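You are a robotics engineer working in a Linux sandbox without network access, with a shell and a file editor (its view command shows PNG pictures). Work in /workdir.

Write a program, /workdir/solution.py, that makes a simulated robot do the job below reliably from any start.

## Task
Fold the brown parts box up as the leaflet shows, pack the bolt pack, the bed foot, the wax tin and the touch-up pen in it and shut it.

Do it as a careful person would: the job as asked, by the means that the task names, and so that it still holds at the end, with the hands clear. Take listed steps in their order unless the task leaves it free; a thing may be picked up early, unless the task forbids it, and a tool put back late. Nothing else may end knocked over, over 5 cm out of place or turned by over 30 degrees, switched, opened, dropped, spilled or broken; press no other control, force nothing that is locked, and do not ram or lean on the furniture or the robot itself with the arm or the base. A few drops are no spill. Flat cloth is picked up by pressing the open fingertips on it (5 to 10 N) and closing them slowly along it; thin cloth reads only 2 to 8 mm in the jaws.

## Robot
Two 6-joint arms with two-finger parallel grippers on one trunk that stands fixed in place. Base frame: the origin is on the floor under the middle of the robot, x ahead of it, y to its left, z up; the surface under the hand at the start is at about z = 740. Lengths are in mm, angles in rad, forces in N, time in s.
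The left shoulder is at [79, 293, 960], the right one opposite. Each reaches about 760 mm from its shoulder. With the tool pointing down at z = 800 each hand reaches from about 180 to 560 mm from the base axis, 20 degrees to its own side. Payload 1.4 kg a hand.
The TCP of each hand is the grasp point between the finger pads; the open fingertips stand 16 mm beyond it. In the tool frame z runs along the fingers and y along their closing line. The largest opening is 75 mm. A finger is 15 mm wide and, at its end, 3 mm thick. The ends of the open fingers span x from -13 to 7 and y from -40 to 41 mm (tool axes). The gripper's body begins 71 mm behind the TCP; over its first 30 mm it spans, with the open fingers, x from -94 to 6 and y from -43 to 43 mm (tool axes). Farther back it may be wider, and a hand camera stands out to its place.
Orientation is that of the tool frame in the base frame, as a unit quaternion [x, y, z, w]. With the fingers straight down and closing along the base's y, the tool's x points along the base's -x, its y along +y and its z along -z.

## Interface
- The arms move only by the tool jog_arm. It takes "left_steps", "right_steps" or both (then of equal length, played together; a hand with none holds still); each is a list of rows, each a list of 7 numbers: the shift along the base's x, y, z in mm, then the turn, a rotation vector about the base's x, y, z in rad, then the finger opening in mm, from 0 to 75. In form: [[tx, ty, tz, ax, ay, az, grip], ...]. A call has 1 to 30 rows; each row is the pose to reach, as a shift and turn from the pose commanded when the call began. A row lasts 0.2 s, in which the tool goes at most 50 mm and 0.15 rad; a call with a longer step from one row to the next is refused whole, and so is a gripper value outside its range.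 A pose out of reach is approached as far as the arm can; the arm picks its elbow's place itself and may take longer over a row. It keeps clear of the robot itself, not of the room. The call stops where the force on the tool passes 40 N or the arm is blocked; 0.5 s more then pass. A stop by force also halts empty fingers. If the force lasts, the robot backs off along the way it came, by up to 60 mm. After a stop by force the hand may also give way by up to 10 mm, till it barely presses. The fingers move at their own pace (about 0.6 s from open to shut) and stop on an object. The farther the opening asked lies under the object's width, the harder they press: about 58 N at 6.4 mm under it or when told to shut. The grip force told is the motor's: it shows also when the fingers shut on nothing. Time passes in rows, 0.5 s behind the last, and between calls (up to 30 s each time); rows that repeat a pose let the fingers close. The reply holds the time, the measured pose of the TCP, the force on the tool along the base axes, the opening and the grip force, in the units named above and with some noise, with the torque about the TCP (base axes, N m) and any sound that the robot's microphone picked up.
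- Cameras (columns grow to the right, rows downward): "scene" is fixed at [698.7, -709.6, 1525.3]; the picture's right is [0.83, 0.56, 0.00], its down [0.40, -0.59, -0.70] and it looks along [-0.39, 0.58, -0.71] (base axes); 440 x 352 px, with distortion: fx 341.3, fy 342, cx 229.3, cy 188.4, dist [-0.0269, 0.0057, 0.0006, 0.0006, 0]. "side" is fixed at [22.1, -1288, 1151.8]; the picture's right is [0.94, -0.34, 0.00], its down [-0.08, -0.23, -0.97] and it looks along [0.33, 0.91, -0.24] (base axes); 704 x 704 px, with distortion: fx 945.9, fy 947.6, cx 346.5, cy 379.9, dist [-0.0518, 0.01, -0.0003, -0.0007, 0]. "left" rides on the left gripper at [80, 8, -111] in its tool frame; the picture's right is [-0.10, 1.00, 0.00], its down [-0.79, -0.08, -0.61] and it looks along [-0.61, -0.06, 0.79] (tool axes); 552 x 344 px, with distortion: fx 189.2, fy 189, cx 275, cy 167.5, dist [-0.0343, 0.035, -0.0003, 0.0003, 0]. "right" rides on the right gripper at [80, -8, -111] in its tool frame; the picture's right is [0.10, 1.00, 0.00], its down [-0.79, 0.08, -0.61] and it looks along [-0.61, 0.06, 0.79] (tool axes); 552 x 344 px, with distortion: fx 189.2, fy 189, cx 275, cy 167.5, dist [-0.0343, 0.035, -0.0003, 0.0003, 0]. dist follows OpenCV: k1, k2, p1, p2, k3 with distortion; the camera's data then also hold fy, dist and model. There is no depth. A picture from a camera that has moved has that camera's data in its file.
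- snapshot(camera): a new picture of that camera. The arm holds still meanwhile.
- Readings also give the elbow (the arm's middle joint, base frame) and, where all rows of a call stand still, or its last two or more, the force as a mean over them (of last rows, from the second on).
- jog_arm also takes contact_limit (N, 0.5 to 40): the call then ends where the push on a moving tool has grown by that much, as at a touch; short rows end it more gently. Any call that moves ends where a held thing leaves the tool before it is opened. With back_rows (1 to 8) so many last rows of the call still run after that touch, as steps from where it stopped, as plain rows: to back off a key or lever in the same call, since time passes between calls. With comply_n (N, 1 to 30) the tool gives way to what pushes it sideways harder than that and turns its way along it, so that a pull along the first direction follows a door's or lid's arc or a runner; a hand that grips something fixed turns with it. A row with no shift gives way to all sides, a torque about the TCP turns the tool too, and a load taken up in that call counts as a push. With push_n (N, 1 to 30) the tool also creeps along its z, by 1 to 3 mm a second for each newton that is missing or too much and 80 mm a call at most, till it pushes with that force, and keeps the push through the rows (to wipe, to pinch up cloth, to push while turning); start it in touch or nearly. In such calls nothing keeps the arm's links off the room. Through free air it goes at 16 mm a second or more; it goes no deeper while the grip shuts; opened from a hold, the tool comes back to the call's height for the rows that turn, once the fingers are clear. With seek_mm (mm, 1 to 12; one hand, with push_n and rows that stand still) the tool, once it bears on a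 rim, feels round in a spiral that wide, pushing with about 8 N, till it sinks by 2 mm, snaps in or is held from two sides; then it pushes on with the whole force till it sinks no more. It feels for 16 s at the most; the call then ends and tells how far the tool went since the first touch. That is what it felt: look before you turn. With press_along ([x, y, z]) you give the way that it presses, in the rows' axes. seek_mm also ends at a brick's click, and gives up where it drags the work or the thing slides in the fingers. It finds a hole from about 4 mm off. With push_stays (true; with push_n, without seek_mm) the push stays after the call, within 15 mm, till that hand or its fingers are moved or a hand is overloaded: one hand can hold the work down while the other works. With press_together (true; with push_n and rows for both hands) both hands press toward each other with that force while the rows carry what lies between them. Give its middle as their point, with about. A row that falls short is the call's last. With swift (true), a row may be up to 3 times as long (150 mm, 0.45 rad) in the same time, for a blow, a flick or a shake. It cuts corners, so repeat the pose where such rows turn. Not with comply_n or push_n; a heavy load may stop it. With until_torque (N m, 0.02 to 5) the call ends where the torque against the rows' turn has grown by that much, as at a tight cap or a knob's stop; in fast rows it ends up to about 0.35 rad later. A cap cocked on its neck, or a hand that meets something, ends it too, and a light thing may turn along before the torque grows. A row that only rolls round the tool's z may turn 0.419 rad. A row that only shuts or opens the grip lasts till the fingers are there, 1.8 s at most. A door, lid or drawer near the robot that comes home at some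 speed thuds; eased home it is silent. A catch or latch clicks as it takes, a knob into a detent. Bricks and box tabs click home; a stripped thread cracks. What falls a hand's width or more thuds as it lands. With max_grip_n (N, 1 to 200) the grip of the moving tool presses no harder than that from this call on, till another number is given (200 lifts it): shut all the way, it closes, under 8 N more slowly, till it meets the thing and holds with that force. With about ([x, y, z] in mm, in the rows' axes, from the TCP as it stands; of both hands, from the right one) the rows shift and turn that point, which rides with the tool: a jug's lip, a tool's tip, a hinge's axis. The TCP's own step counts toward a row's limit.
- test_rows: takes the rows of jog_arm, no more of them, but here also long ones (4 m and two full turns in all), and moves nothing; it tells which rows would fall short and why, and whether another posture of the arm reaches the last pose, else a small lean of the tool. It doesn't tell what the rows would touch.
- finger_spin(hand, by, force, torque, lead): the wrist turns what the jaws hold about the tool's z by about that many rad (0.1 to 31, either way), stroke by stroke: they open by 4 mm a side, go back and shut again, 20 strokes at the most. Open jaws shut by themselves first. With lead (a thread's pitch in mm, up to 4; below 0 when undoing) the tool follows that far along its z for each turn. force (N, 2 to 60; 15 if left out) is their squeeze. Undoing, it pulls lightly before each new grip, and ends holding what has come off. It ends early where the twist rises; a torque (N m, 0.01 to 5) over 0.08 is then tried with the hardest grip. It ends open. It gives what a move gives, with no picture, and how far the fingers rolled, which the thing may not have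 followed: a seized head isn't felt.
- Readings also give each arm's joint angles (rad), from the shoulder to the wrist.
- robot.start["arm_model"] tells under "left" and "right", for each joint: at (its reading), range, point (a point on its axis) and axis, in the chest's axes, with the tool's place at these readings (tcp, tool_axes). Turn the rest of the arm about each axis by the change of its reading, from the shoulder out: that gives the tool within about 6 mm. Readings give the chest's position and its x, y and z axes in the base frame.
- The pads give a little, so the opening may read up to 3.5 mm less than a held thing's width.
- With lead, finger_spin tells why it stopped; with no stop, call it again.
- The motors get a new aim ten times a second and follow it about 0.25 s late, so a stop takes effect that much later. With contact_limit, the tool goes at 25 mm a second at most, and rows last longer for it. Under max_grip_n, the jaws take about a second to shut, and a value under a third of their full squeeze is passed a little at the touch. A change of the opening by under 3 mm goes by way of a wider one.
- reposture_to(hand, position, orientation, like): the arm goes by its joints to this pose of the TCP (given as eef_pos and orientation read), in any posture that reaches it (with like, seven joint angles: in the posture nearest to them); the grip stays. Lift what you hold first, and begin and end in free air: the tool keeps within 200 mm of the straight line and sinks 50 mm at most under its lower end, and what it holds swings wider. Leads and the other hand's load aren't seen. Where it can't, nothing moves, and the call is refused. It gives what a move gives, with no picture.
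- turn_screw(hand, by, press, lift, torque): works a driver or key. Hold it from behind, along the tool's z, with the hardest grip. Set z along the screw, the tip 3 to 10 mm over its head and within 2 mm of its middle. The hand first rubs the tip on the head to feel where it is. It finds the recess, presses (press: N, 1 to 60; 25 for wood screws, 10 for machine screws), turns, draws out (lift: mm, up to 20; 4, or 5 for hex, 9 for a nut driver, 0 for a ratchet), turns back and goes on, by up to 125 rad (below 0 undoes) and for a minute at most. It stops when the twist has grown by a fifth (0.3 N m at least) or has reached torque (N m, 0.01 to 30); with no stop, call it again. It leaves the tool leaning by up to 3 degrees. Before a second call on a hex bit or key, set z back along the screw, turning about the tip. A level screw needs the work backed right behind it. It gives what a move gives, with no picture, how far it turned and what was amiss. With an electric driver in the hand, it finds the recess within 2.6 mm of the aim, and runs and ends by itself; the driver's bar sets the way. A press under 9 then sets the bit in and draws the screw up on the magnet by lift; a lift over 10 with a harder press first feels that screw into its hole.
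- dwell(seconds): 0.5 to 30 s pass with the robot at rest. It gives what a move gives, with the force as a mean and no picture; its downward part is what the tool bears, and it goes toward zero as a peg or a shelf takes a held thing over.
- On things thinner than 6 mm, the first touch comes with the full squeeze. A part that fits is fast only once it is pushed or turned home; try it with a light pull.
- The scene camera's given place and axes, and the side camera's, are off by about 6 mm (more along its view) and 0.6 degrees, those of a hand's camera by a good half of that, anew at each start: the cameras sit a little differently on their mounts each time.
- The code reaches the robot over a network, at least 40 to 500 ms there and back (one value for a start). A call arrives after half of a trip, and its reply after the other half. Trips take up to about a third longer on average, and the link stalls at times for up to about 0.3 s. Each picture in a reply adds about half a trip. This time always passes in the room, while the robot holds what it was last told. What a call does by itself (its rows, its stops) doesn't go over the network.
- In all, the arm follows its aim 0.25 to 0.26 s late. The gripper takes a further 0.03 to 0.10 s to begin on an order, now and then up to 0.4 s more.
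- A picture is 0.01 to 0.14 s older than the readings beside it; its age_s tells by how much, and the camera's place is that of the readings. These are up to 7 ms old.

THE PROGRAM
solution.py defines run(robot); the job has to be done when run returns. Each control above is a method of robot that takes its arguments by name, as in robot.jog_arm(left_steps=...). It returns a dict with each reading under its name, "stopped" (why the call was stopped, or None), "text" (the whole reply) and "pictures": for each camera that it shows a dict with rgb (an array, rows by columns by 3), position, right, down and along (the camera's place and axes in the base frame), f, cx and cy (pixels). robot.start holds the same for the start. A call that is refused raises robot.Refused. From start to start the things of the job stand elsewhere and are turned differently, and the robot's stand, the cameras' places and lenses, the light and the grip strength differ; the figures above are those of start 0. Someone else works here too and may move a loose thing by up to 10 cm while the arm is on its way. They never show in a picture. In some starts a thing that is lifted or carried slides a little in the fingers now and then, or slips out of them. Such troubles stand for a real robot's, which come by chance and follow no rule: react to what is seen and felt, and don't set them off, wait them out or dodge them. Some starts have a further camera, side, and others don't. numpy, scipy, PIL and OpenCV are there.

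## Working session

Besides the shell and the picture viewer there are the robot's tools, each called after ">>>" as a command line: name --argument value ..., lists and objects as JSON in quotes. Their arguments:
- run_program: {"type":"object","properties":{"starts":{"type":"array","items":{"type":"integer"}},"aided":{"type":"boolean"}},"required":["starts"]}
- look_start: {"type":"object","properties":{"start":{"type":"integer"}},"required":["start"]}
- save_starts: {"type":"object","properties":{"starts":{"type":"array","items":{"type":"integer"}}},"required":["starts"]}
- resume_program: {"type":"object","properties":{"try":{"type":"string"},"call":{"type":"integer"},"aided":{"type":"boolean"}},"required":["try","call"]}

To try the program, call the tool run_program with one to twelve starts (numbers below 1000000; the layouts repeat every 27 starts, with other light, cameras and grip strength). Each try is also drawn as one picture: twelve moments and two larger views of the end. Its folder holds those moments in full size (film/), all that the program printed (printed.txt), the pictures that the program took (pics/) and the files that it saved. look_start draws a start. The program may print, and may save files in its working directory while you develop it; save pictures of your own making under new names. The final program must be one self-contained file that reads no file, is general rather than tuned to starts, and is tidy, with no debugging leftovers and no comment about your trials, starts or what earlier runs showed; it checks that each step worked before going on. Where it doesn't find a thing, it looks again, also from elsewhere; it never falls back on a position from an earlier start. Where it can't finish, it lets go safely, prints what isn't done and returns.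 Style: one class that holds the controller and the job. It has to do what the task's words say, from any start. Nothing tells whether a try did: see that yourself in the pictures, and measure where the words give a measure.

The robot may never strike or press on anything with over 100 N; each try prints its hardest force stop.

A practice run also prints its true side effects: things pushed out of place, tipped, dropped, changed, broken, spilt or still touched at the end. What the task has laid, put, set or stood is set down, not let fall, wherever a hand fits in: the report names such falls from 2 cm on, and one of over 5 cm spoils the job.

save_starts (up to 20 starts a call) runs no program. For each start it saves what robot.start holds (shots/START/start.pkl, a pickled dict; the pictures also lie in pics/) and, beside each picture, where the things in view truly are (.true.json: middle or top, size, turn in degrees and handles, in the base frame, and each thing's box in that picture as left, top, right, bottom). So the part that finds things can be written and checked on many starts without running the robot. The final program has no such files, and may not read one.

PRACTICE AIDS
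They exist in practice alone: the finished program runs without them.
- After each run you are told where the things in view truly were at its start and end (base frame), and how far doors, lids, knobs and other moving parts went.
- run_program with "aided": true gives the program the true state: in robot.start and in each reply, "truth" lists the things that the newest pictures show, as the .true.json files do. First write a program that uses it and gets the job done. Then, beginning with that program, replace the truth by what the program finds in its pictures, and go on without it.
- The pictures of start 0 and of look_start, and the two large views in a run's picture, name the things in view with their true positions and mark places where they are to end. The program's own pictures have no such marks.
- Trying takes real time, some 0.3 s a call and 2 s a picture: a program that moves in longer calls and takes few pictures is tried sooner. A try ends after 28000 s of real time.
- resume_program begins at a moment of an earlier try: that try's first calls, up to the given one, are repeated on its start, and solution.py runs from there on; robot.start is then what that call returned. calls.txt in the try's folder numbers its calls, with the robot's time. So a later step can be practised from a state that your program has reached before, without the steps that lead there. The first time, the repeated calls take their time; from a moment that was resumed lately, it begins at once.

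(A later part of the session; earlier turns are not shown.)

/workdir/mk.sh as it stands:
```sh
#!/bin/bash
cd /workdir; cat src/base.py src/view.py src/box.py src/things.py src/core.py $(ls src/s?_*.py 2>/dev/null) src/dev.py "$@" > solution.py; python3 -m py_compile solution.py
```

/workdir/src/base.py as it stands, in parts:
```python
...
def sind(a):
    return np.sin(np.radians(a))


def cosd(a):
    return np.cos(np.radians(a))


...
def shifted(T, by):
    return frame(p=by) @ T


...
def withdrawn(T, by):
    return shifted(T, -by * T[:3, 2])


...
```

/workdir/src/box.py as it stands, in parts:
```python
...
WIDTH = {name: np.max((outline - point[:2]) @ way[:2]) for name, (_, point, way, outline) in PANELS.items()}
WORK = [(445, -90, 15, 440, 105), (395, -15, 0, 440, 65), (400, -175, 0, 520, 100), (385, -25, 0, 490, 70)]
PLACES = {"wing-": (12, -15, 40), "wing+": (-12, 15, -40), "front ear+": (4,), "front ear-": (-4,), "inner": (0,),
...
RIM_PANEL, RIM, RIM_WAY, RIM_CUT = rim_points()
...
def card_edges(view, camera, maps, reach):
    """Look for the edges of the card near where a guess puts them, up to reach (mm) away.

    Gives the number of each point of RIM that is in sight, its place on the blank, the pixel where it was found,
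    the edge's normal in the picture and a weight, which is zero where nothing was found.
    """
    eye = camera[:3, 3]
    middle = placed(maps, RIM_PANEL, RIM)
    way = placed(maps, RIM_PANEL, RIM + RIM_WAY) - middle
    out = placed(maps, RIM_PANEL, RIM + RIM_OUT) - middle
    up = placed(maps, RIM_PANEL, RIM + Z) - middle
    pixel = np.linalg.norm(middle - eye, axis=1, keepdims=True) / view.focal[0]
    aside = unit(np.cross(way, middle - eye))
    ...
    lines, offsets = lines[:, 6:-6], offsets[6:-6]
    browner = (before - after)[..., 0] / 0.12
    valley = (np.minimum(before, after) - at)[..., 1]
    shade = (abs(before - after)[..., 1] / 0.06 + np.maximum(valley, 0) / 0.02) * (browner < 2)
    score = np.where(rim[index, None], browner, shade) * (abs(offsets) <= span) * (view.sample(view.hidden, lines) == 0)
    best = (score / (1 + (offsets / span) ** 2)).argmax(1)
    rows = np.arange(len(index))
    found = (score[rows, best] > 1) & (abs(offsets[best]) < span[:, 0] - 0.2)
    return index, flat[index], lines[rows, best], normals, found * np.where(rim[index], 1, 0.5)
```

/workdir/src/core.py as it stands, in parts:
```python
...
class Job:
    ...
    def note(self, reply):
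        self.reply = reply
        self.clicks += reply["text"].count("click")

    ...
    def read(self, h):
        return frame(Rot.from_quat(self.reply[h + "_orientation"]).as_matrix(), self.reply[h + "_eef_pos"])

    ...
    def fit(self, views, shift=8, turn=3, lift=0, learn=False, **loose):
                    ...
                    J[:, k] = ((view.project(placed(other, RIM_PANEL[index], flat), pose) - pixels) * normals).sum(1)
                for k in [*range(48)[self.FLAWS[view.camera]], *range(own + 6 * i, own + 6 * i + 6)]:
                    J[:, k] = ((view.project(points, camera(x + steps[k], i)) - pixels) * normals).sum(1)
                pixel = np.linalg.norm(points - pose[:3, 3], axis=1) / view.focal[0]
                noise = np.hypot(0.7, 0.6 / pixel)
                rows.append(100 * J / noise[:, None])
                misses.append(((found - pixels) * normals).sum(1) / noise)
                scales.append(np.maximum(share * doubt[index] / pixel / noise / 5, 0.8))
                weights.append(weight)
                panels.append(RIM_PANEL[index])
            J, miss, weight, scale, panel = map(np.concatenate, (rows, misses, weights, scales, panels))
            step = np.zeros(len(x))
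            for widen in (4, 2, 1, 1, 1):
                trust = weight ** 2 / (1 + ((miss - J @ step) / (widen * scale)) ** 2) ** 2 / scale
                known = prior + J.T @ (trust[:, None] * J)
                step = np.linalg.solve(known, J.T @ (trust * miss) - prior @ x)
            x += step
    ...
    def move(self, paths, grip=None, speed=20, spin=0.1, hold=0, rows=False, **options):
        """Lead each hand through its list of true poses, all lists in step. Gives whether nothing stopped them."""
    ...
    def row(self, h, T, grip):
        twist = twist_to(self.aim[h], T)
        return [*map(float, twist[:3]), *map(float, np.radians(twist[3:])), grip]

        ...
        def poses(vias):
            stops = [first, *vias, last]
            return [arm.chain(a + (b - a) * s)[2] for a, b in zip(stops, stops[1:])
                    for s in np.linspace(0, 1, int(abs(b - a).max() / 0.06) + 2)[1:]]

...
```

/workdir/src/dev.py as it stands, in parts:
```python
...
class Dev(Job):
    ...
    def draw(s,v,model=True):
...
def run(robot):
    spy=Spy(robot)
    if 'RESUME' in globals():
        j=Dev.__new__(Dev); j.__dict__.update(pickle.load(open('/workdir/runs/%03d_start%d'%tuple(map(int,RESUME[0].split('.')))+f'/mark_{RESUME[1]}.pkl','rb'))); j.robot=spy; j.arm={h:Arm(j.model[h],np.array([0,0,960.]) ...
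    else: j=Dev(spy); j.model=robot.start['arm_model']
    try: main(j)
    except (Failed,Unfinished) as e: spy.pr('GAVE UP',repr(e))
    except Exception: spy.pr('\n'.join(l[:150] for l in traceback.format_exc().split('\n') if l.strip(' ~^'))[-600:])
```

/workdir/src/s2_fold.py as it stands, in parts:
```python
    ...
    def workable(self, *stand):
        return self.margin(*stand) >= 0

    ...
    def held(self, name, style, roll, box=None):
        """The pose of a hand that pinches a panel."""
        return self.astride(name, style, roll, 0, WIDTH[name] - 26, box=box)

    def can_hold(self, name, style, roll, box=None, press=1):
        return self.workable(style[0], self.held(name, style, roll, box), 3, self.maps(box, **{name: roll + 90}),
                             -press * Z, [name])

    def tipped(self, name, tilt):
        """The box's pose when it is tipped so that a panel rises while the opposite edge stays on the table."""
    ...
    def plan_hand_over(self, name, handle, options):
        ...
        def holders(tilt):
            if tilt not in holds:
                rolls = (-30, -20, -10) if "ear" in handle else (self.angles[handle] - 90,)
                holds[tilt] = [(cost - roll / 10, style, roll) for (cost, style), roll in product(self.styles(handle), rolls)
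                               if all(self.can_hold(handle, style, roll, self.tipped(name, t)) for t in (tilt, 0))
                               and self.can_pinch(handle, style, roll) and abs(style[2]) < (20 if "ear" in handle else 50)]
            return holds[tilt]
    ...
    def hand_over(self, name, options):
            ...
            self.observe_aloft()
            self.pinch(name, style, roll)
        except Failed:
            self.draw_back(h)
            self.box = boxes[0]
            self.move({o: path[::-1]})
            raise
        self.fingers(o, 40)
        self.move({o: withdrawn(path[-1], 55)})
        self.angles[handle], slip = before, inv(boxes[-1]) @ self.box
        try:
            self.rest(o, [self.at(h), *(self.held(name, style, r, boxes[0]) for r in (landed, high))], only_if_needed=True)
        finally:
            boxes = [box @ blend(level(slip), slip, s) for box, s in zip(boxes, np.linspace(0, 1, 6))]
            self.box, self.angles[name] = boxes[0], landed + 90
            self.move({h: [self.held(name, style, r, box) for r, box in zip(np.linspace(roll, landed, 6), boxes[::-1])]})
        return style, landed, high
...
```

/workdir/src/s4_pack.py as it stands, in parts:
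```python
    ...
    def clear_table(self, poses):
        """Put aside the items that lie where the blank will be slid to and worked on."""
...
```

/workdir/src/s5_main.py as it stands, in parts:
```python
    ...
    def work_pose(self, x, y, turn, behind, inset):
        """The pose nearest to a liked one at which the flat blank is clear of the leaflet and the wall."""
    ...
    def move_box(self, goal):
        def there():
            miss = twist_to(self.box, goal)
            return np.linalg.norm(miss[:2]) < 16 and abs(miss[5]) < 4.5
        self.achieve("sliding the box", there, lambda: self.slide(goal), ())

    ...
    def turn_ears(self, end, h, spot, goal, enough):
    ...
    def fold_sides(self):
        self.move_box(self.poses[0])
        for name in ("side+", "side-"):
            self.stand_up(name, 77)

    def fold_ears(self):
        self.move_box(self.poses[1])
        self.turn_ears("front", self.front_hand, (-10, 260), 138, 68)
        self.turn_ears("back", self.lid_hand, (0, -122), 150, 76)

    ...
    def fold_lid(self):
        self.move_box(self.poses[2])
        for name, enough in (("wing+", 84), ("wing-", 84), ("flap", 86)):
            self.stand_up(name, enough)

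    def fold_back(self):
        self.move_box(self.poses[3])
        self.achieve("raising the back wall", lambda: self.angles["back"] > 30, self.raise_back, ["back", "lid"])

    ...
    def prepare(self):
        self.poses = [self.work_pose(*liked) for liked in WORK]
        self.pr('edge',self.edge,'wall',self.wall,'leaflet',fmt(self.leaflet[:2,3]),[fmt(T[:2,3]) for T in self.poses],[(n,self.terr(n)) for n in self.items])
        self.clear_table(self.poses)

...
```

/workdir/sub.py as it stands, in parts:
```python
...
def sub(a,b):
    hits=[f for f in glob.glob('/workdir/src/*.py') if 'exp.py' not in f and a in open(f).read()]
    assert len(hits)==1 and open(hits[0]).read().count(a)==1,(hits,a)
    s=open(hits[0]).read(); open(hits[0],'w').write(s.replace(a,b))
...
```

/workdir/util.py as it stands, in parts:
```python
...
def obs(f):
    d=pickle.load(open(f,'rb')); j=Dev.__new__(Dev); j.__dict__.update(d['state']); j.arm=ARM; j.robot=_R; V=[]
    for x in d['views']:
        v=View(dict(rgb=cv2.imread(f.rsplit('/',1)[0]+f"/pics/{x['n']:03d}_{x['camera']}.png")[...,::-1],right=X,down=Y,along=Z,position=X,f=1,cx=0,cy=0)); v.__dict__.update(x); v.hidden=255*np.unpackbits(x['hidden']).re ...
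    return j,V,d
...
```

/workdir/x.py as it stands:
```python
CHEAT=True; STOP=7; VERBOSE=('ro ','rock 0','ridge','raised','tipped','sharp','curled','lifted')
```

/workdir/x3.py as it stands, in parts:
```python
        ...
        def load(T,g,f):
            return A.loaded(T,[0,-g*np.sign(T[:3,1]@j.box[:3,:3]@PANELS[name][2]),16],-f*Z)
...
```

```bash
cd /workdir && cat src/things.py | head -150; cat dry.py lg.sh sub.py; cat dryall.sh
```

```text
def table_grid(cell, height=0):
    """A grid of points over all of the table that could be in reach."""
    return np.stack(np.meshgrid(np.arange(0, 950, cell), np.arange(-850, 850, cell), [TABLE + height],
                                indexing="ij"), -1)[:, :, 0]


def seen_at(view, image, points):
    """The values of an image of a view at points of the room, and which of these are in sight."""
    pixels = view.project(points)
    return view.sample(image, pixels), view.shows(pixels) & (view.sample(view.hidden, pixels) == 0)


def find_leaflet(views):
    """The pose of the leaflet's face: x along its foot, y up the sheet, z towards the reader."""
    drawings = [(-151, 214), (-55, 217), (50, 223), (155, 226), (-151, 140), (-50, 134), (42, 131), (151, 140),
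                (-120, 50), (-90, 50), (99, 60), (99, 30)]
    paper = [(-185, 45), (-20, 45), (30, 45), (175, 45), (20, 280), (150, 280), (-110, 185), (-5, 185),
             (85, 185), (-115, 105), (-10, 105), (190, 95)]
    pattern = np.r_[-np.ones(len(drawings)), np.ones(len(paper))]
    points = np.c_[drawings + paper, 0 * pattern]
    feet = table_grid(12)[37:, 35:-25].reshape(-1, 3)
    best = (-np.inf, None)
    for yaw in range(-40, 41, 5):
        R, score = rot(Z, yaw - 90) @ rot(X, 60), 0
        for view in views:
            blue, seen = seen_at(view, view.log[..., 2], feet[:, None] + points @ R.T)
            seen &= (unit(view.pose[:3, 3] - feet) @ R[:, 2] > 0.2)[:, None]
            a, b = (seen * (v - ((seen * v).sum(1) / (seen.sum(1) + 1e-6))[:, None]) for v in (blue, pattern))
            match = (a * b).sum(1) / np.sqrt(((a * a).sum(1) + 0.3) * ((b * b).sum(1) + 3))
            score = score + seen.sum(1) * (np.maximum(match, 0) ** 3 - 0.1)
        if score.max() > best[0]:
            best = score.max(), frame(R, feet[score.argmax()])
    return best[1]


def table_colour(views):
    """The bare table's colour (logarithms) in pictures of one camera."""
    grid = table_grid(10)[35:65, 30:-40]
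    colours = np.vstack([colour[seen] for colour, seen in (seen_at(view, view.log, grid) for view in views)])
    if len(colours) < 50:
        return np.full(3, 4.9)
    warmth = colours[:, 0] - colours[:, 2]
    return np.median(colours[warmth <= np.percentile(warmth, 35)], 0)


def table_bounds(views):
    """The x of the table's near edge and the y of the wall at its left end."""
    grid, dark, yellow = table_grid(5), 0, 0
    for view in views:
        colour, seen = seen_at(view, view.log - view.white, grid)
        wall = colour[..., 1] - colour[..., 2] > 0.9
        card = ~wall & (colour[..., 0] - colour[..., 2] > 0.4)
        dark = dark + seen * ~card * np.where(wall | (colour[..., 1] < -0.6), 1.0, -1.0)
        yellow = yellow + seen * np.where(wall, 1.0, -1.0)
    edge = np.cumsum(dark[:110, 70:250].sum(1) + 0.01).argmax()
    wall = np.cumsum(yellow[70:150, 210:].sum(0) - 0.01).argmin() + 210
    return grid[edge, 0, 0] + 3, grid[0, wall, 1] + 3


def ring(radius, height, corner=0):
    """Points round a circle, or round a square with rounded corners."""
    ways = np.array([(cosd(a), sind(a)) for a in np.arange(7.5, 360, 15)])
    return np.c_[radius * ways + corner * np.sign(ways), np.full(len(ways), height)]


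PACK, FOOT, TIN, PEN = "bolt pack", "bed foot", "wax tin", "touch-up pen"
SHAPES = {
    PEN: np.array([(x, y, z + 8.5) for x in (-60, -30, 0, 22, 60) for y, z, _ in ring(8.5, 0)[::3]]),
    PACK: np.array(list(product((-37.5, 0, 37.5), (-22.5, 0, 22.5), (0, 22)))),
    FOOT: np.vstack([ring(10, 0, 16), ring(8, 21, 12)]),
    TIN: np.vstack([ring(25, 0), ring(26, 20)]),
}
SYMMETRY = {PEN: 180, PACK: 180, FOOT: 90, TIN: 30}
LAYOUT = {PEN: (-2, 2, 90), PACK: (41, 0, 90), FOOT: (-46, -31, 0), TIN: (-46, 38, 0)}
BREADTH = {PEN: 17, PACK: 45, FOOT: 52, TIN: 52}


def item_balls(name, T):
    points = SHAPES[name][::1 if name == PACK else 3]
    return np.c_[apply(T, points), np.full(len(points), 4)]


def item_colour(view, name):
    """Which pixels have the colour of an item; of the pen, that of its barrel."""
    red, green, blue = np.moveaxis(view.log - view.white, 2, 0)
    red, blue = red - green, blue - green
    if name == PACK:
        return blue - red > 0.35
    if name == TIN:
        return (red < -0.1) & (red + blue < -0.3)
    if name == PEN:
        return red > 0.5
    return (red + blue / 2 - 0.15 * np.clip(green, -0.8, 0.5) > 0.16) & (red > 0.15)


def sightings(view, name, level=TABLE):
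    """Each pose in which an item's shape fits a patch of its colour, with a weight for how well it was seen."""
    mask = cv2.morphologyEx((item_colour(view, name) & (view.hidden == 0)).astype(np.uint8), cv2.MORPH_CLOSE,
                            np.ones((3, 3), np.uint8))
    covered = cv2.dilate(view.hidden, np.ones((5, 5), np.uint8))
    shape, ways = SHAPES[name][SHAPES[name][:, 0] < 40], ring(1, 0)[:, :2]
    for patch in cv2.findContours(mask, cv2.RETR_EXTERNAL, cv2.CHAIN_APPROX_NONE)[0]:
        hull = cv2.convexHull(patch)[:, 0].astype(float)
        if len(patch) < 16:
            continue
        outline = view.on_level(hull, level + 10)
        middle = (outline.min(0) + outline.max(0)) / 2
        pixel = np.linalg.norm(middle - view.pose[:3, 3]) / view.focal[0]
        if not (35 < np.linalg.norm(np.ptp(outline, axis=0)) < 220 and 150 < middle[0] < 930 and abs(middle[1]) < 750):
            continue
        extremes = hull[(hull @ ways.T).argmax(0)]
        free = view.shows(extremes, 2) & (view.sample(covered, extremes[None])[0] == 0)

        def pose(x):
            return frame(rot(Z, x[2]), (x[0], x[1], level))

        def misfit(x):
            off = (view.project(apply(pose(x), shape)) @ ways.T).max(0) - (extremes * ways).sum(1) + x[3]
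            return np.r_[np.where(free, off, np.minimum(off, 0)), 1.5 * x[3]]
        fit = min((least_squares(misfit, [*middle[:2], yaw, 0], max_nfev=12) for yaw in (0, 60, 120)),
                  key=lambda fit: fit.cost)
        T = pose(fit.x)

        def light(points):
            return seen_at(view, view.log[..., 0], apply(T, [points]))[0][0]
        if name == PEN and light([(42, 0, 9)]) > light([(-80, 0, 9)]):
            T = T @ about((-19, 0, 0), Z, 180)
        if name == FOOT and np.mean(light(ring(4, 23))) < np.median(light(ring(20, 20))) + 0.3:
            continue
        error = np.sqrt(2 * fit.cost / max(free.sum(), 1)) / (0.8 + 1.6 / pixel)
        if error < 1 and free.mean() > 0.5:
            yield T, (1.2 - error) * free.mean() ** 4 / pixel


def best_sighting(views, name, level=TABLE, within=lambda T: True):
    """The pose of an item that the pictures agree on best and the weight of its best view, or None and 0."""
    seen = [(T, weight) for view in views for T, weight in sightings(view, name, level) if within(T)]
    support = [weight + sum(w ** 0.5 for U, w in seen if np.linalg.norm(U[:3, 3] - T[:3, 3]) < 40) for T, weight in seen]
    return seen[np.argmax(support)] if seen else (None, 0)
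import os; os.environ['OMP_NUM_THREADS']=os.environ['OPENBLAS_NUM_THREADS']='1'
from util import *
class Fake:
    class Refused(Exception): pass
    truth={}; n=0
    def __init__(s,st): s.start=st; s.T={h:readpose(st,h) for h in HANDS}; s.g=dict.fromkeys(HANDS,75.); s.t=0; s.thick=5; s.warn=set()
    def reply(s,text=''):
        r=dict(stopped=None,text=text,time_s=s.t); s.n+=1
        for h in HANDS: r.update({h+'_eef_pos':s.T[h][:3,3],h+'_orientation':Rot.from_matrix(s.T[h][:3,:3]).as_quat(),h+'_opening':max(s.g[h],s.thick)})
        return r
    def dwell(s,seconds): s.t+=seconds; return s.reply()
    def jog_arm(s,left_steps,right_steps,**kw):
        T0=dict(s.T); s.t+=.2*len(left_steps)+.8
        for rows in zip(left_steps,right_steps):
            B=[]
            for h,r in zip(HANDS,rows):
                assert 0<=r[6]<=75
                s.T[h]=twisted(T0[h],np.r_[r[:3],np.degrees(r[3:6])]); s.g[h]=r[6]; B.append(ARM[h].balls(s.T[h],r[6]))
                if ARM[h].solve(s.T[h])[1]<0: s.warn.add('OOR'+h[0])
                if stand_gap(B[-1])<0: s.warn.add('stand'+h[0])
                if s.j.leaflet_gap(B[-1])<-15: s.warn.add('leaf'+h[0])
                if (B[-1][:,1]+B[-1][:,3]).max()>s.j.wall-10: s.warn.add('wall')
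            if gap(*B)<10: s.warn.add('arms')
        return s.reply()
class Dry(Job):
    loud=False
    def pr(s,*a):
        if s.loud: print(*a)
        if a[0] in('pry','bend','sharpen'): s.out.append(f'{a[0][0]}{ab(a[1])}:{a[2][0][0]}{a[3]:.0f}/{a[4]:.0f}'+(f't{a[6]}' if len(a)>5 else ''))
        elif a[0]=='ear': s.out.append(f'{ab(a[1])}:{a[2][2]:.0f}/{a[2][3]:.0f}')
        elif ':' in a[0]: s.out.append('<'+a[0]+'>'); raise Unfinished
    def mark(s,w):
        if s.robot.warn: s.out.append(f'!{s.what}:{s.robot.warn}'); s.robot.warn=set()
        s.what=w
    def dbg(s,*a): pass
    terr=observe_aloft=observe=confirm=find_item=close_look=dbg
    def press_home(s): s.clicks=2; super().press_home()
    def carry(s,n,h,g,goal): s.out.append(f'{n[-4:]}>{fmt(goal[:2,3])}'); s.robot.thick=BREADTH[n]; super().carry(n,h,g,goal); s.robot.thick=5
    def draw_near(s,n):
        super().draw_near(n); h=HANDS[int(s.items[n][1,3]<0)]; s.items[n][:2,3]=apply(s.at(h),(0,0,56))[:2]; s.out.append(f'draw{n[-4:]}')
def layout(i):
    f=f'v/lay{i}.pkl'
    if not os.path.exists(f):
        s=start(i); j=Job(Fake(s)); V=[]; T=truth(i)
        for c in ('scene','left','right','side'):
            v=View(s['pictures'][c]); v.camera=c
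            for h in HANDS: v.hide_fingers(j.mount[h],75) if h==c else v.hide_balls(j.arm[h].balls(j.at(h),75))
            V.append(v)
        j.find_bounds(V[:3]); j.leaflet=find_leaflet(V); o,R=boxframe(T); j.box=frame(R,o)*(np.sign(R[0,0]),1,1,1)
        j.items={n:frame(rot(Z,T[n]['yaw']+90*(n==PEN)),[*T[n]['centre'][:2],740]) for n in SHAPES}
        s.pop('pictures'); pickle.dump({k:v for k,v in j.__dict__.items() if k not in('robot','arm')},open(f,'wb'))
    j=Dry.__new__(Dry); j.__dict__.update(pickle.load(open(f,'rb'))); j.arm=ARM; j.robot=Fake(j.reply); j.robot.j=j; j.out=[]; j.what=''; return j
def go(j,stages):
    try:
        for h in sorted(HANDS,key=lambda h:abs(j.at(h)[1,3])): j.rest(h)
        for st in stages: st()
    except (Failed,Unfinished) as e: j.out.append(f'GAVE UP {e}')
    j.mark(''); return ' '.join(j.out)
if __name__=='__main__':
    for i in map(int,sys.argv[1:]):
        j=layout(i); t=time.time(); o=go(j,j.stages()[1:int(os.environ.get('STOP',99))]); print(i,o,f't={j.robot.t:.0f} n={j.robot.n} cpu={time.time()-t:.0f}',flush=True)
#!/bin/bash
# lg.sh 68.44 [from-pattern]
cd /workdir; R=runs/$(printf %03d ${1%.*})_start${1#*.}; sed -n "/${2:-.}/,\$p" $R/log.txt | grep -v -E "^stance|${SKIP:-zzzz}" | sed -E 's/ t=[0-9]+ real=.*//; s/ the / /g; s/ box [-0-9,]+//' | cut -c1-170 | awk '/^==/{printf "\n%s",$0;next}{printf " ; %s",$0}' | head -${N:-60}; echo
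import glob
def sub(a,b):
    hits=[f for f in glob.glob('/workdir/src/*.py') if 'exp.py' not in f and a in open(f).read()]
    assert len(hits)==1 and open(hits[0]).read().count(a)==1,(hits,a)
    s=open(hits[0]).read(); open(hits[0],'w').write(s.replace(a,b))
def put(name,text):
    """replace a method or function"""
    import re
    pad='    ' if text.startswith('    ') or not text else ''
    hits=[f for f in glob.glob('/workdir/src/*.py') if not f.endswith(('exp.py','dev.py')) and f'\n{pad}def {name}(' in open(f).read()]
    assert len(hits)==1,(hits,name)
    s=open(hits[0]).read(); a=s.index(f'\n{pad}def {name}(')+1
    m=re.search(r'\n\n+(?=%s)'%(r'    [^ \n]|[^ \n]' if pad else r'[^ \n]'),s[a:]); b=a+m.start()+1 if m else len(s)
    open(hits[0],'w').write(s[:a]+text+s[b:] if text else s[:a-1]+s[b:])
#!/bin/bash
cd /workdir; echo ${@:-$(seq 0 26)} | xargs -n1 -P2 python3 dry.py 2>&1 | sort -n | sed -E 's/ p[a-z+-]+:[lr]-[34]\/(33|45|42)//g; s/ [fb]e[+-]:(0|5)\/(138|150)//g; s/ b[a-z+-]+:[lr]-[123]0\/(58|62)//g' | cut -c1-330
```

```bash
cd /workdir && python3 - <<'E'
from sub import *
sub('WORK = [(445, -90, 15, 440, 105), (395, -15, 0, 440, 65), (400, -175, 0, 520, 100), (385, -25, 0, 490, 70)]',
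'''WORK = {"side+": (405, -90, 15, 440, 60), "side-": (405, -90, 15, 440, 105), "front": (395, -15, 0, 440, 65),
        "lid": (400, -175, 0, 520, 70), "back": (385, -25, 0, 490, 70)}''')
sub('''        self.move_box(self.poses[0])
        for name in ("side+", "side-"):
''','''        for name in ("side+", "side-"):
            if self.angles[name] < 25:
                self.move_box(self.poses[name])
''')
sub('''        self.move_box(self.poses[1])
        self.turn_ears(''','''        self.move_box(self.poses["front"])
        self.turn_ears(''')
sub('self.poses[1]','self.poses["front"]')
sub('self.poses[2]','self.poses["lid"]')
sub('self.poses[3]','self.poses["back"]')
sub('self.poses = [self.work_pose(*liked) for liked in WORK]','self.poses = {name: self.work_pose(*liked) for name, liked in WORK.items()}')
sub('for T in self.poses],','for T in self.poses.values()],')
sub('self.clear_table(self.poses)','self.clear_table(list(self.poses.values()))')
sub('''    def can_hold(self, name, style, roll, box=None, press=1):
        return self.workable(style[0], self.held(name, style, roll, box), 3, self.maps(box, **{name: roll + 90}),
                             -press * Z, [name])''','''    def can_hold(self, name, style, roll, box=None, press=1, back=0):
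        T, maps = self.held(name, style, roll, box), self.maps(box, **{name: roll + 90})
        return all(self.workable(style[0], withdrawn(T, by), 3, maps, -press * Z, [name]) for by in {0, back})''')
sub('self.tipped(name, t)) for t in (tilt, 0))','self.tipped(name, t), back=45) for t in (tilt, 0))')
sub('self.move({o: withdrawn(path[-1], 55)})','self.move({o: withdrawn(path[-1], 45)})')
sub("spy.n=spy.moved=RESUME[1]; spy.note(robot.start)","spy.n=spy.moved=RESUME[1]; spy.note(robot.start); j.poses={n:j.work_pose(*l) for n,l in WORK.items()}")
E
time STOP=7 ./dryall.sh 22 8 21 17
```

```text
8  pen>510,410 foot>420,-460 bs+:l-50/62t45 bs-:l-55/49t15 fe+:-8/138 fe-:-3/138 be+:-8/150 be-:2/150 binner:r-55/-45t35 bw+:l-50/58t45 bw-:l-55/45t35 sw-:l0/34 bflap:l-55/53t25 sflap:l0/35 t=976 n=352 cpu=23
17  pen>270,380 foot>480,-460  tin>540,380 bs+:l-45/62t35 bs-:l-55/58t25 fe+:-8/138 fe-:-3/138 be+:-8/150 be-:2/150 binner:r-55/-45t25 bw+:l-50/58t45 bw-:l-50/49t45 sw-:l0/36 bflap:l-55/53t25 sflap:l0/35 t=999 n=361 cpu=43
21  pen>330,440 foot>450,-460  tin>540,380 bs+:l-45/62t35 bs-:l-55/58t25 fe+:-8/138 fe-:-3/138 be+:-8/150 be-:2/150 binner:r-55/-45t25 bw+:l-50/58t45 bw-:l-50/49t45 sw-:l0/36 bflap:l-55/53t25 sflap:l0/35 t=1013 n=363 cpu=33
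22  pen>480,440 pack>480,-460 foot>360,-460 bs+:l-50/62t45 bs-:l-55/58t25 fe+:-8/138 fe-:-3/138 be+:-8/150 be-:2/150 binner:r-55/-45t25 bw+:l-50/58t45 bw-:l-50/49t45 sw-:l0/36 bflap:l-55/53t25 sflap:l0/35 t=995 n=359 cpu=33
real	1m17.386s
user	2m4.346s
sys	0m0.297s
```

```bash
cd /workdir && echo "CHEAT=True; STOP=3; VERBOSE=True; RESUME=('68.44',142)" > x.py && ./mk.sh x.py
```

```text
(no output)
```

>>> resume_program --try "068_start44" --call 142 --aided true

```text
start 44: the program ran to its end; ended at 475 s after 169 calls; force stops 0; side effects: none; picture: runs/069_start44/film.png
truly, at the start (base frame, mm): brown parts box middle [319.0, -80.0, 741.0], turned 0.0 degrees; bolt pack middle [261.0, -455.0, 751.0], turned -179.0 degrees; brown parts box inside top [319.0, -79.0, 743.0], turned 0.0 degrees; bed foot middle [555.0, -230.0, 751.0], turned -174.0 degrees; wax tin middle [555.0, 91.0, 750.0], turned -40.0 degrees; touch-up pen middle [295.0, 347.0, 749.0], turned 89.0 degrees; brown parts box front wall middle [320.0, -203.0, 741.0], turned to -0.0 degrees (shut 90.0, open 0.0); brown parts box wall top middle [320.0, -232.0, 741.0], turned to -0.0 degrees (shut 90.0, open 0.0); brown parts box inner wall middle [320.0, -260.0, 741.0], turned to 0.0 degrees (shut 90.0, open 0.0); brown parts box right front ear middle [437.0, -202.0, 741.0], turned to -0.0 degrees (shut 90.0, open 0.0); brown parts box back wall middle [318.0, 42.0, 741.0], turned to -0.0 degrees (shut 90.0, open 0.0); brown parts box left front ear middle [203.0, -203.0, 741.0], turned to -0.0 degrees (shut 90.0, open 0.0); brown parts box left back ear middle [201.0, 41.0, 741.0], turned to 0.0 degrees (shut 90.0, open 0.0); brown parts box right side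 middle [436.0, -80.0, 741.0], turned to 0.0 degrees (shut 90.0, open 0.0); brown parts box lid middle [318.0, 159.0, 741.0], turned to 0.0 degrees (shut 90.0, open 0.0); brown parts box left lid wing middle [211.0, 162.0, 741.0], turned to 0.0 degrees (shut 90.0, open 0.0)
truly, at the end (base frame, mm): brown parts box middle [407.0, -84.0, 743.0], turned 17.0 degrees; bolt pack middle [261.0, -455.0, 751.0], turned -179.0 degrees; brown parts box inside top [407.0, -82.0, 744.0], turned 17.0 degrees; bed foot middle [477.0, -457.0, 751.0], turned 180.0 degrees; wax tin middle [601.0, 201.0, 750.0], turned -28.0 degrees; touch-up pen middle [272.0, 378.0, 749.0], turned 135.0 degrees; brown parts box left side middle [318.0, -110.0, 768.0], turned to 87.4 degrees (shut 90.0, open 0.0); brown parts box left back ear middle [278.0, 5.0, 766.0], turned to -11.3 degrees (shut 90.0, open 0.0); brown parts box back wall middle [372.0, 34.0, 742.0], turned to 0.6 degrees (shut 90.0, open 0.0); brown parts box left front ear middle [351.0, -228.0, 769.0], turned to -3.9 degrees (shut 90.0, open 0.0); brown parts box right side middle [495.0, -57.0, 768.0], turned to 90.2 degrees (shut 90.0, open 0.0); brown parts box front wall middle [442.0, -201.0, 743.0], turned to -2.7 degrees (shut 90.0, open 0.0); brown parts box wall top middle [450.0, -228.0, 742.0], turned to 0.9 degrees (shut 90.0, open 0.0); brown parts box inner wall middle [459.0, -256.0, 742.0], turned to 1.2 degrees (shut 90.0, open 0.0); brown parts box right back ear middle [469.0, 61.0, 767.0], turned to -19.1 degrees (shut 90.0, open 0.0); brown parts box left lid wing middle [235.0, 118.0, 742.0], turned to 0.7 degrees (shut 90.0, open 0.0)
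truly, parts that move: brown parts box front wall turns from 90 (shut) to 0 (open) degrees: -0 at the start, -2.9 to 0.2 on the way, -2.7 at the end; brown parts box wall top turns from 90 (shut) to 0 (open) degrees: -0 at the start, -0 to 1.1 on the way, 0.9 at the end; brown parts box inner wall turns from 90 (shut) to 0 (open) degrees: 0 at the start, 0 to 1.3 on the way, 1.2 at the end; brown parts box right front ear turns from 90 (shut) to 0 (open) degrees: -0 at the start, -44.1 to 79 on the way, -10.1 at the end; brown parts box back wall turns from 90 (shut) to 0 (open) degrees: -0 at the start, -1.4 to 5.2 on the way, 0.6 at the end; brown parts box left front ear turns from 90 (shut) to 0 (open) degrees: -0 at the start, -26 to 70.1 on the way, -3.9 at the end; brown parts box left back ear turns from 90 (shut) to 0 (open) degrees: 0 at the start, -24.4 to 1.4 on the way, -11.3 at the end; brown parts box right side turns from 90 (shut) to 0 (open) degrees: 0 at the start, -0.1 to 151.7 on the way, 90.2 at the end
```

```bash
cd /workdir && ./lg.sh 69.44
```

```text
== sliding box #0 M142 ; 155 obs 0.88 mv 15,0,0 err -4,0,-1,0
== folding side+ #0 M151
== lifting front ear+ #0 M151 ; pry front ear+ ('right', 1, -15, 4) -3 42 ; 165 rolled r tip 113,-112,22 g 53.1/0 | dB -1,3,1,0  ; 172 obs 0.90 mv 4,3,1 err -5,0,0,0 fe+=-1(0)
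== lifting front ear+ #1 M168 ; pry front ear+ ('right', 1, -15, 4) -3 42 ; 182 rolled r tip 113,-113,24 g 54.3/10 | dB -1,2,0,0 fe+=44 ; 189 obs 0.89 mv 4,2,1 err -5,0,0,0 fe+=19(20)
== lifting front ear+ #2 M185 ; pry front ear+ ('right', 1, -15, 4) -3 42 ;   !! 198 ['stopped in row 9 (right hand): held thing left tool; commanded pose is now measured one'] ; 199 rolled r tip 113,-109,26 g 52.7/1 | dB -2,1,0,1 fe+=64 ; 206 obs 0.90 mv 4,2,2 err -5,0,0,0 fe+=32(33) ; bend side+ ('left', -1, 30, -45) -45 62 tilt 35 ('right', 1, -15, 4) -10 ; 214 pinched r tip 117,-100,40 g 2.4/55 | dB 4,3,0,1 fe+=78 ; 219 obs 0.84 mv 2,3,-4,-3,2,-1 err -4,2,0,0 fe+=83(75) ; 227 pinched l tip 118,54,17 g 14.0/48 | dB -1,0,1,7 s+=10 ; 233 held l tip 66,46,13 g 1.9/55 | dB 0,-1,0,-1 be+=-44 fe+=-44 s+=152 ; 240 obs 0.91 mv 3,-3,0 err -7,-1,1,0 s+=93(91) fe+=-6(-10) be+=-8(-23)
== folding side- #0 M236
== lifting front ear- #0 M236 ; pry front ear- ('right', 1, 0, -4) -3 42 ; 251 rolled r tip -115,-115,21 g 53.6/6 | dB 1,1,0,0 fe+=-10 fe-=44 s+=91 ; 258 obs 0.92 mv 5,1,0 err -4,0,0,-1 fe-=16(20)
== lifting front ear- #1 M254 ; pry front ear- ('right', 1, 0, -4) -3 42 ; 268 rolled r tip -114,-112,19 g 50.0/4 | dB 0,-1,0,0 fe-=70 ; 275 obs 0.92 mv 4,0,0 err -4,-1,0,0 fe-=40(38) ; bend side- ('left', 1, -30, 0) -55 58 tilt 25 ('right', 1, -15, -4) -30 ; 286 pinched r tip -115,-110,28 g 2.0/33 | dB 2,0,0,0 front=-2 fe-=58 ; 291 obs 0.82 mv 4,0,-3,0,-1,1 err -3,0,1,0 ; 298 pinched l tip -119,4,13 g 9.7/49 | dB -4,-3,-4,-3 back=2 fe-=62 s-=9 ; 304 held l tip -67,2,16 g 2.0/55 | dB 1,-2,-1,2 back=0 be+=-19 be-=-24 front=-0 fe-=-26 s-=146 ; 311 obs 0.93 mv 3,-1,1 err -4,-1,1,0 s+=96(90) s-=89(87) fe-=-5(-4)
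== END #1 M307
```

```bash
cd /workdir && grep -n "def obs" -A14 util.py && cat > t20.py <<'E'
from util import *
import glob
rng=np.random.default_rng(0); R=[]
for f in sorted(glob.glob('runs/06[89]_*/con_*.pkl')):
    j,V,d=obs(f); v=V[0]; row=[]
    for size in (0,10,20,50):
        a=rng.uniform(0,360); maps=j.maps(shifted(j.box,size*np.array([cosd(a),sind(a),0])))
        w=card_edges(v,v.pose,maps,np.full(len(RIM),7.))[4]
        row+=[len(w),(w>0).mean()]
    R.append(row)
    if row[1]<.6: print(f,row[:2])
R=np.array(R); print(len(R)); print(np.percentile(R[:,0],[0,5,50]))
for k in range(4): print(np.round(100*np.percentile(R[:,2*k+1],[0,5,25,50,75,95,100])))
E
time python3 t20.py
```

```text
63:def obs(f):
64-    d=pickle.load(open(f,'rb')); j=Dev.__new__(Dev); j.__dict__.update(d['state']); j.arm=ARM; j.robot=_R; V=[]
65-    for x in d['views']:
66-        v=View(dict(rgb=cv2.imread(f.rsplit('/',1)[0]+f"/pics/{x['n']:03d}_{x['camera']}.png")[...,::-1],right=X,down=Y,along=Z,position=X,f=1,cx=0,cy=0)); v.__dict__.update(x); v.hidden=255*np.unpackbits(x['hidden']).reshape(v.rgb.shape[:2]); V.append(v)
67-    return j,V,d
68-def trace(j,run,h,ns):
69-    C=calls(run)
70-    for n in ns:
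71-        if C[n]['name']!='jog_arm': continue
72-        j.reply=C[n]['r']; T=inv(j.box)@j.at(h); b=ARM[h].balls(j.at(h),j.opening(h)); bulk=b[b[:,3]>5]; m=j.maps()
73-        g=min((panel_gap(bulk,m[k],k).min(),k) for k in PANELS)
74-        print(n,len(C[n]['kw'][h+'_steps']),'last',fmt(C[n]['kw'][h+'_steps'][-1][:3]),fmt(np.degrees(C[n]['kw'][h+'_steps'][-1][3:6])),'tip',fmt(apply(T,(0,0,16))),'z',fmt(T[:3,2],2),'x',fmt(T[:3,0],2),'F',fmt(j.reply[h+'_wrist_force']),'gap',f'{g[0]:.0f}',g[1])[ WARN:0@0.311] global loadsave.cpp:275 findDecoder imread_('runs/068_start30/pics/088_left.png'): can't open/read file: check file path/integrity
Traceback (most recent call last):
  File "/workdir/t20.py", line 5, in <module>
    j,V,d=obs(f); v=V[0]; row=[]
          ~~~^^^
  File "/workdir/util.py", line 66, in obs
    v=View(dict(rgb=cv2.imread(f.rsplit('/',1)[0]+f"/pics/{x['n']:03d}_{x['camera']}.png")[...,::-1],right=X,down=Y,along=Z,position=X,f=1,cx=0,cy=0)); v.__dict__.update(x); v.hidden=255*np.unpackbits(x['hidden']).reshape(v.rgb.shape[:2]); V.append(v)
                    ~~~~~~~~~~~~~~~~~~~~~~~~~~~~~~~~~~~~~~~~~~~~~~~~~~~~~~~~~~~~~~~~~~~~~~^^^^^^^^^^
TypeError: 'NoneType' object is not subscriptable

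real	0m0.482s
user	0m0.492s
sys	0m0.059s
```

```bash
cd /workdir && ls runs/068_start30/pics | grep png | tr '\n' ' ' | cut -c1-900; echo; ls runs/068_start44/pics | grep -c png; ls runs/068_start44/ov_* | wc -l;  ls runs/069_start44/pics | grep png | tr '\n' ' '
```

```text
000_left.png 000_right.png 000_scene.png 000_side.png 001_scene.png 002_side.png 003_left.png 004_right.png 010_left.png 012_left.png 015_left.png 017_left.png 022_right.png 025_right.png 028_right.png 030_right.png 034_scene.png 035_side.png 036_left.png 037_right.png 038_scene.png 039_side.png 040_left.png 041_right.png 042_scene.png 043_side.png 044_left.png 045_right.png 047_right.png 065_scene.png 066_side.png 067_left.png 068_right.png 069_scene.png 070_side.png 071_left.png 072_right.png 073_scene.png 074_side.png 075_left.png 076_right.png 078_right.png 096_scene.png 097_side.png 098_left.png 099_right.png 103_left.png 111_scene.png 112_side.png 113_left.png 114_right.png 117_left.png 125_scene.png 126_side.png 127_left.png 128_right.png 132_left.png 141_scene.png 142_side.png 143_left.png 144_right.png 146_left.png 156_scene.png 157_side.png 158_left.png 159_right.png 161_left.p

286
185
170_left.png 178_scene.png 179_side.png 180_left.png 181_right.png 183_right.png 192_right.png 196_scene.png 197_side.png 198_left.png 199_right.png 201_right.png 210_right.png 214_scene.png 215_side.png 216_left.png 217_right.png 219_right.png 227_right.png 232_scene.png 233_side.png 234_left.png 235_right.png 238_right.png 243_right.png 246_scene.png 247_side.png 248_left.png 249_right.png 251_left.png 257_left.png 265_left.png 269_scene.png 270_side.png 271_left.png 272_right.png 275_right.png 283_right.png 288_scene.png 289_side.png 290_left.png 291_right.png 293_right.png 301_right.png 306_scene.png 307_side.png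 308_left.png 309_right.png 311_right.png 320_right.png 322_scene.png 323_side.png 324_left.png 325_right.png 327_left.png 332_left.png 339_left.png 343_scene.png 344_side.png 345_left.png 346_right.png 
```

```bash
cd /workdir && sed -n '86,89p' runs/068_start30/calls.txt | cut -c1-100; python3 - <<'E'
import re
s=open('util.py').read()
s=s.replace('''cv2.imread(f.rsplit('/',1)[0]+f"/pics/{x['n']:03d}_{x['camera']}.png")''','''cv2.imread(picfiles(f.rsplit('/',1)[0])[x['n']])''')
s+='''
import functools,glob
@functools.cache
def picfiles(d):
    ns=[]; f=open(d+'/log.pkl','rb')
    try:
        while 1:
            c=pickle.load(f)
            if c['name']=='snapshot': ns.append(c['n'])
    except EOFError: pass
    P=sorted((int(p.split('/')[-1].split('_')[0]),p) for p in glob.glob(d+'/pics/*.png')); P=[p for n,p in P if n]
    assert len(P)==len(ns),(len(P),len(ns))
    return dict(zip(ns,P))
'''
open('util.py','w').write(s)
E
time python3 t20.py
```

```text
86 148.9 s jog_arm
87 151.5 s jog_arm
88 151.8 s snapshot
89 153.4 s jog_arm
runs/068_start35/con_0130.pkl [182, 0.5989010989010989]
runs/068_start35/con_0144.pkl [187, 0.5775401069518716]
runs/068_start35/con_0199.pkl [181, 0.5911602209944752]
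runs/068_start35/con_0238.pkl [161, 0.5714285714285714]
runs/068_start35/con_0268.pkl [147, 0.47619047619047616]
runs/068_start44/con_0223.pkl [148, 0.4864864864864865]
120
[ 82.  119.9 167. ]
[ 48.  61.  80.  90.  95.  99. 100.]
[17. 32. 55. 69. 82. 94. 99.]
[ 5. 16. 35. 50. 66. 84. 95.]
[ 0.  7. 23. 33. 45. 60. 73.]
real	0m4.574s
user	0m4.553s
sys	0m0.084s
```

```bash
cd /workdir && python3 - <<'E'
from sub import *
sub("normals, found * np.where(rim[index], 1, 0.5)","normals, np.where(found, 1, -1) * np.where(rim[index], 1, 0.5)")
sub("a weight, which is zero where nothing was found.","a weight, which is negative where nothing was found.")
sub("weights.append(weight)","weights.append(np.maximum(weight, 0))")
E
sed -i 's/row+=\[len(w),(w>0).mean()\]/w=w[abs(w)>.7]; row+=[len(w),(w>0).mean()]/; s/<.6/<.7/' t20.py; python3 t20.py; python3 - <<'E'
from util import *
I=[]
for f in ('runs/068_start35/con_0268.pkl','runs/068_start44/con_0223.pkl'):
    j,V,d=obs(f); j.draw(V[0]); I.append(cv2.imread(f'ov_{V[0].n:04d}.jpg')); os.remove(f'ov_{V[0].n:04d}.jpg')
cv2.imwrite('v/a.png',np.hstack(I))
E
```

```text
runs/068_start35/con_0116.pkl [83, 0.6506024096385542]
runs/068_start35/con_0130.pkl [85, 0.5411764705882353]
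runs/068_start35/con_0144.pkl [81, 0.5925925925925926]
runs/068_start35/con_0158.pkl [85, 0.6]
runs/068_start35/con_0172.pkl [80, 0.5625]
runs/068_start35/con_0185.pkl [81, 0.5679012345679012]
runs/068_start35/con_0199.pkl [81, 0.5679012345679012]
runs/068_start35/con_0211.pkl [80, 0.6875]
runs/068_start35/con_0223.pkl [81, 0.6419753086419753]
runs/068_start35/con_0238.pkl [80, 0.525]
runs/068_start35/con_0253.pkl [85, 0.6235294117647059]
runs/068_start35/con_0268.pkl [76, 0.4473684210526316]
runs/068_start44/con_0223.pkl [58, 0.3793103448275862]
runs/068_start44/con_0444.pkl [167, 0.6347305389221557]
120
[43. 50. 80.]
[ 38.  57.  84.  96.  99. 100. 100.]
[ 15.  26.  48.  64.  83.  98. 100.]
[ 5.  9. 25. 45. 59. 88. 99.]
[ 0.  1.  7. 19. 30. 57. 63.]
```

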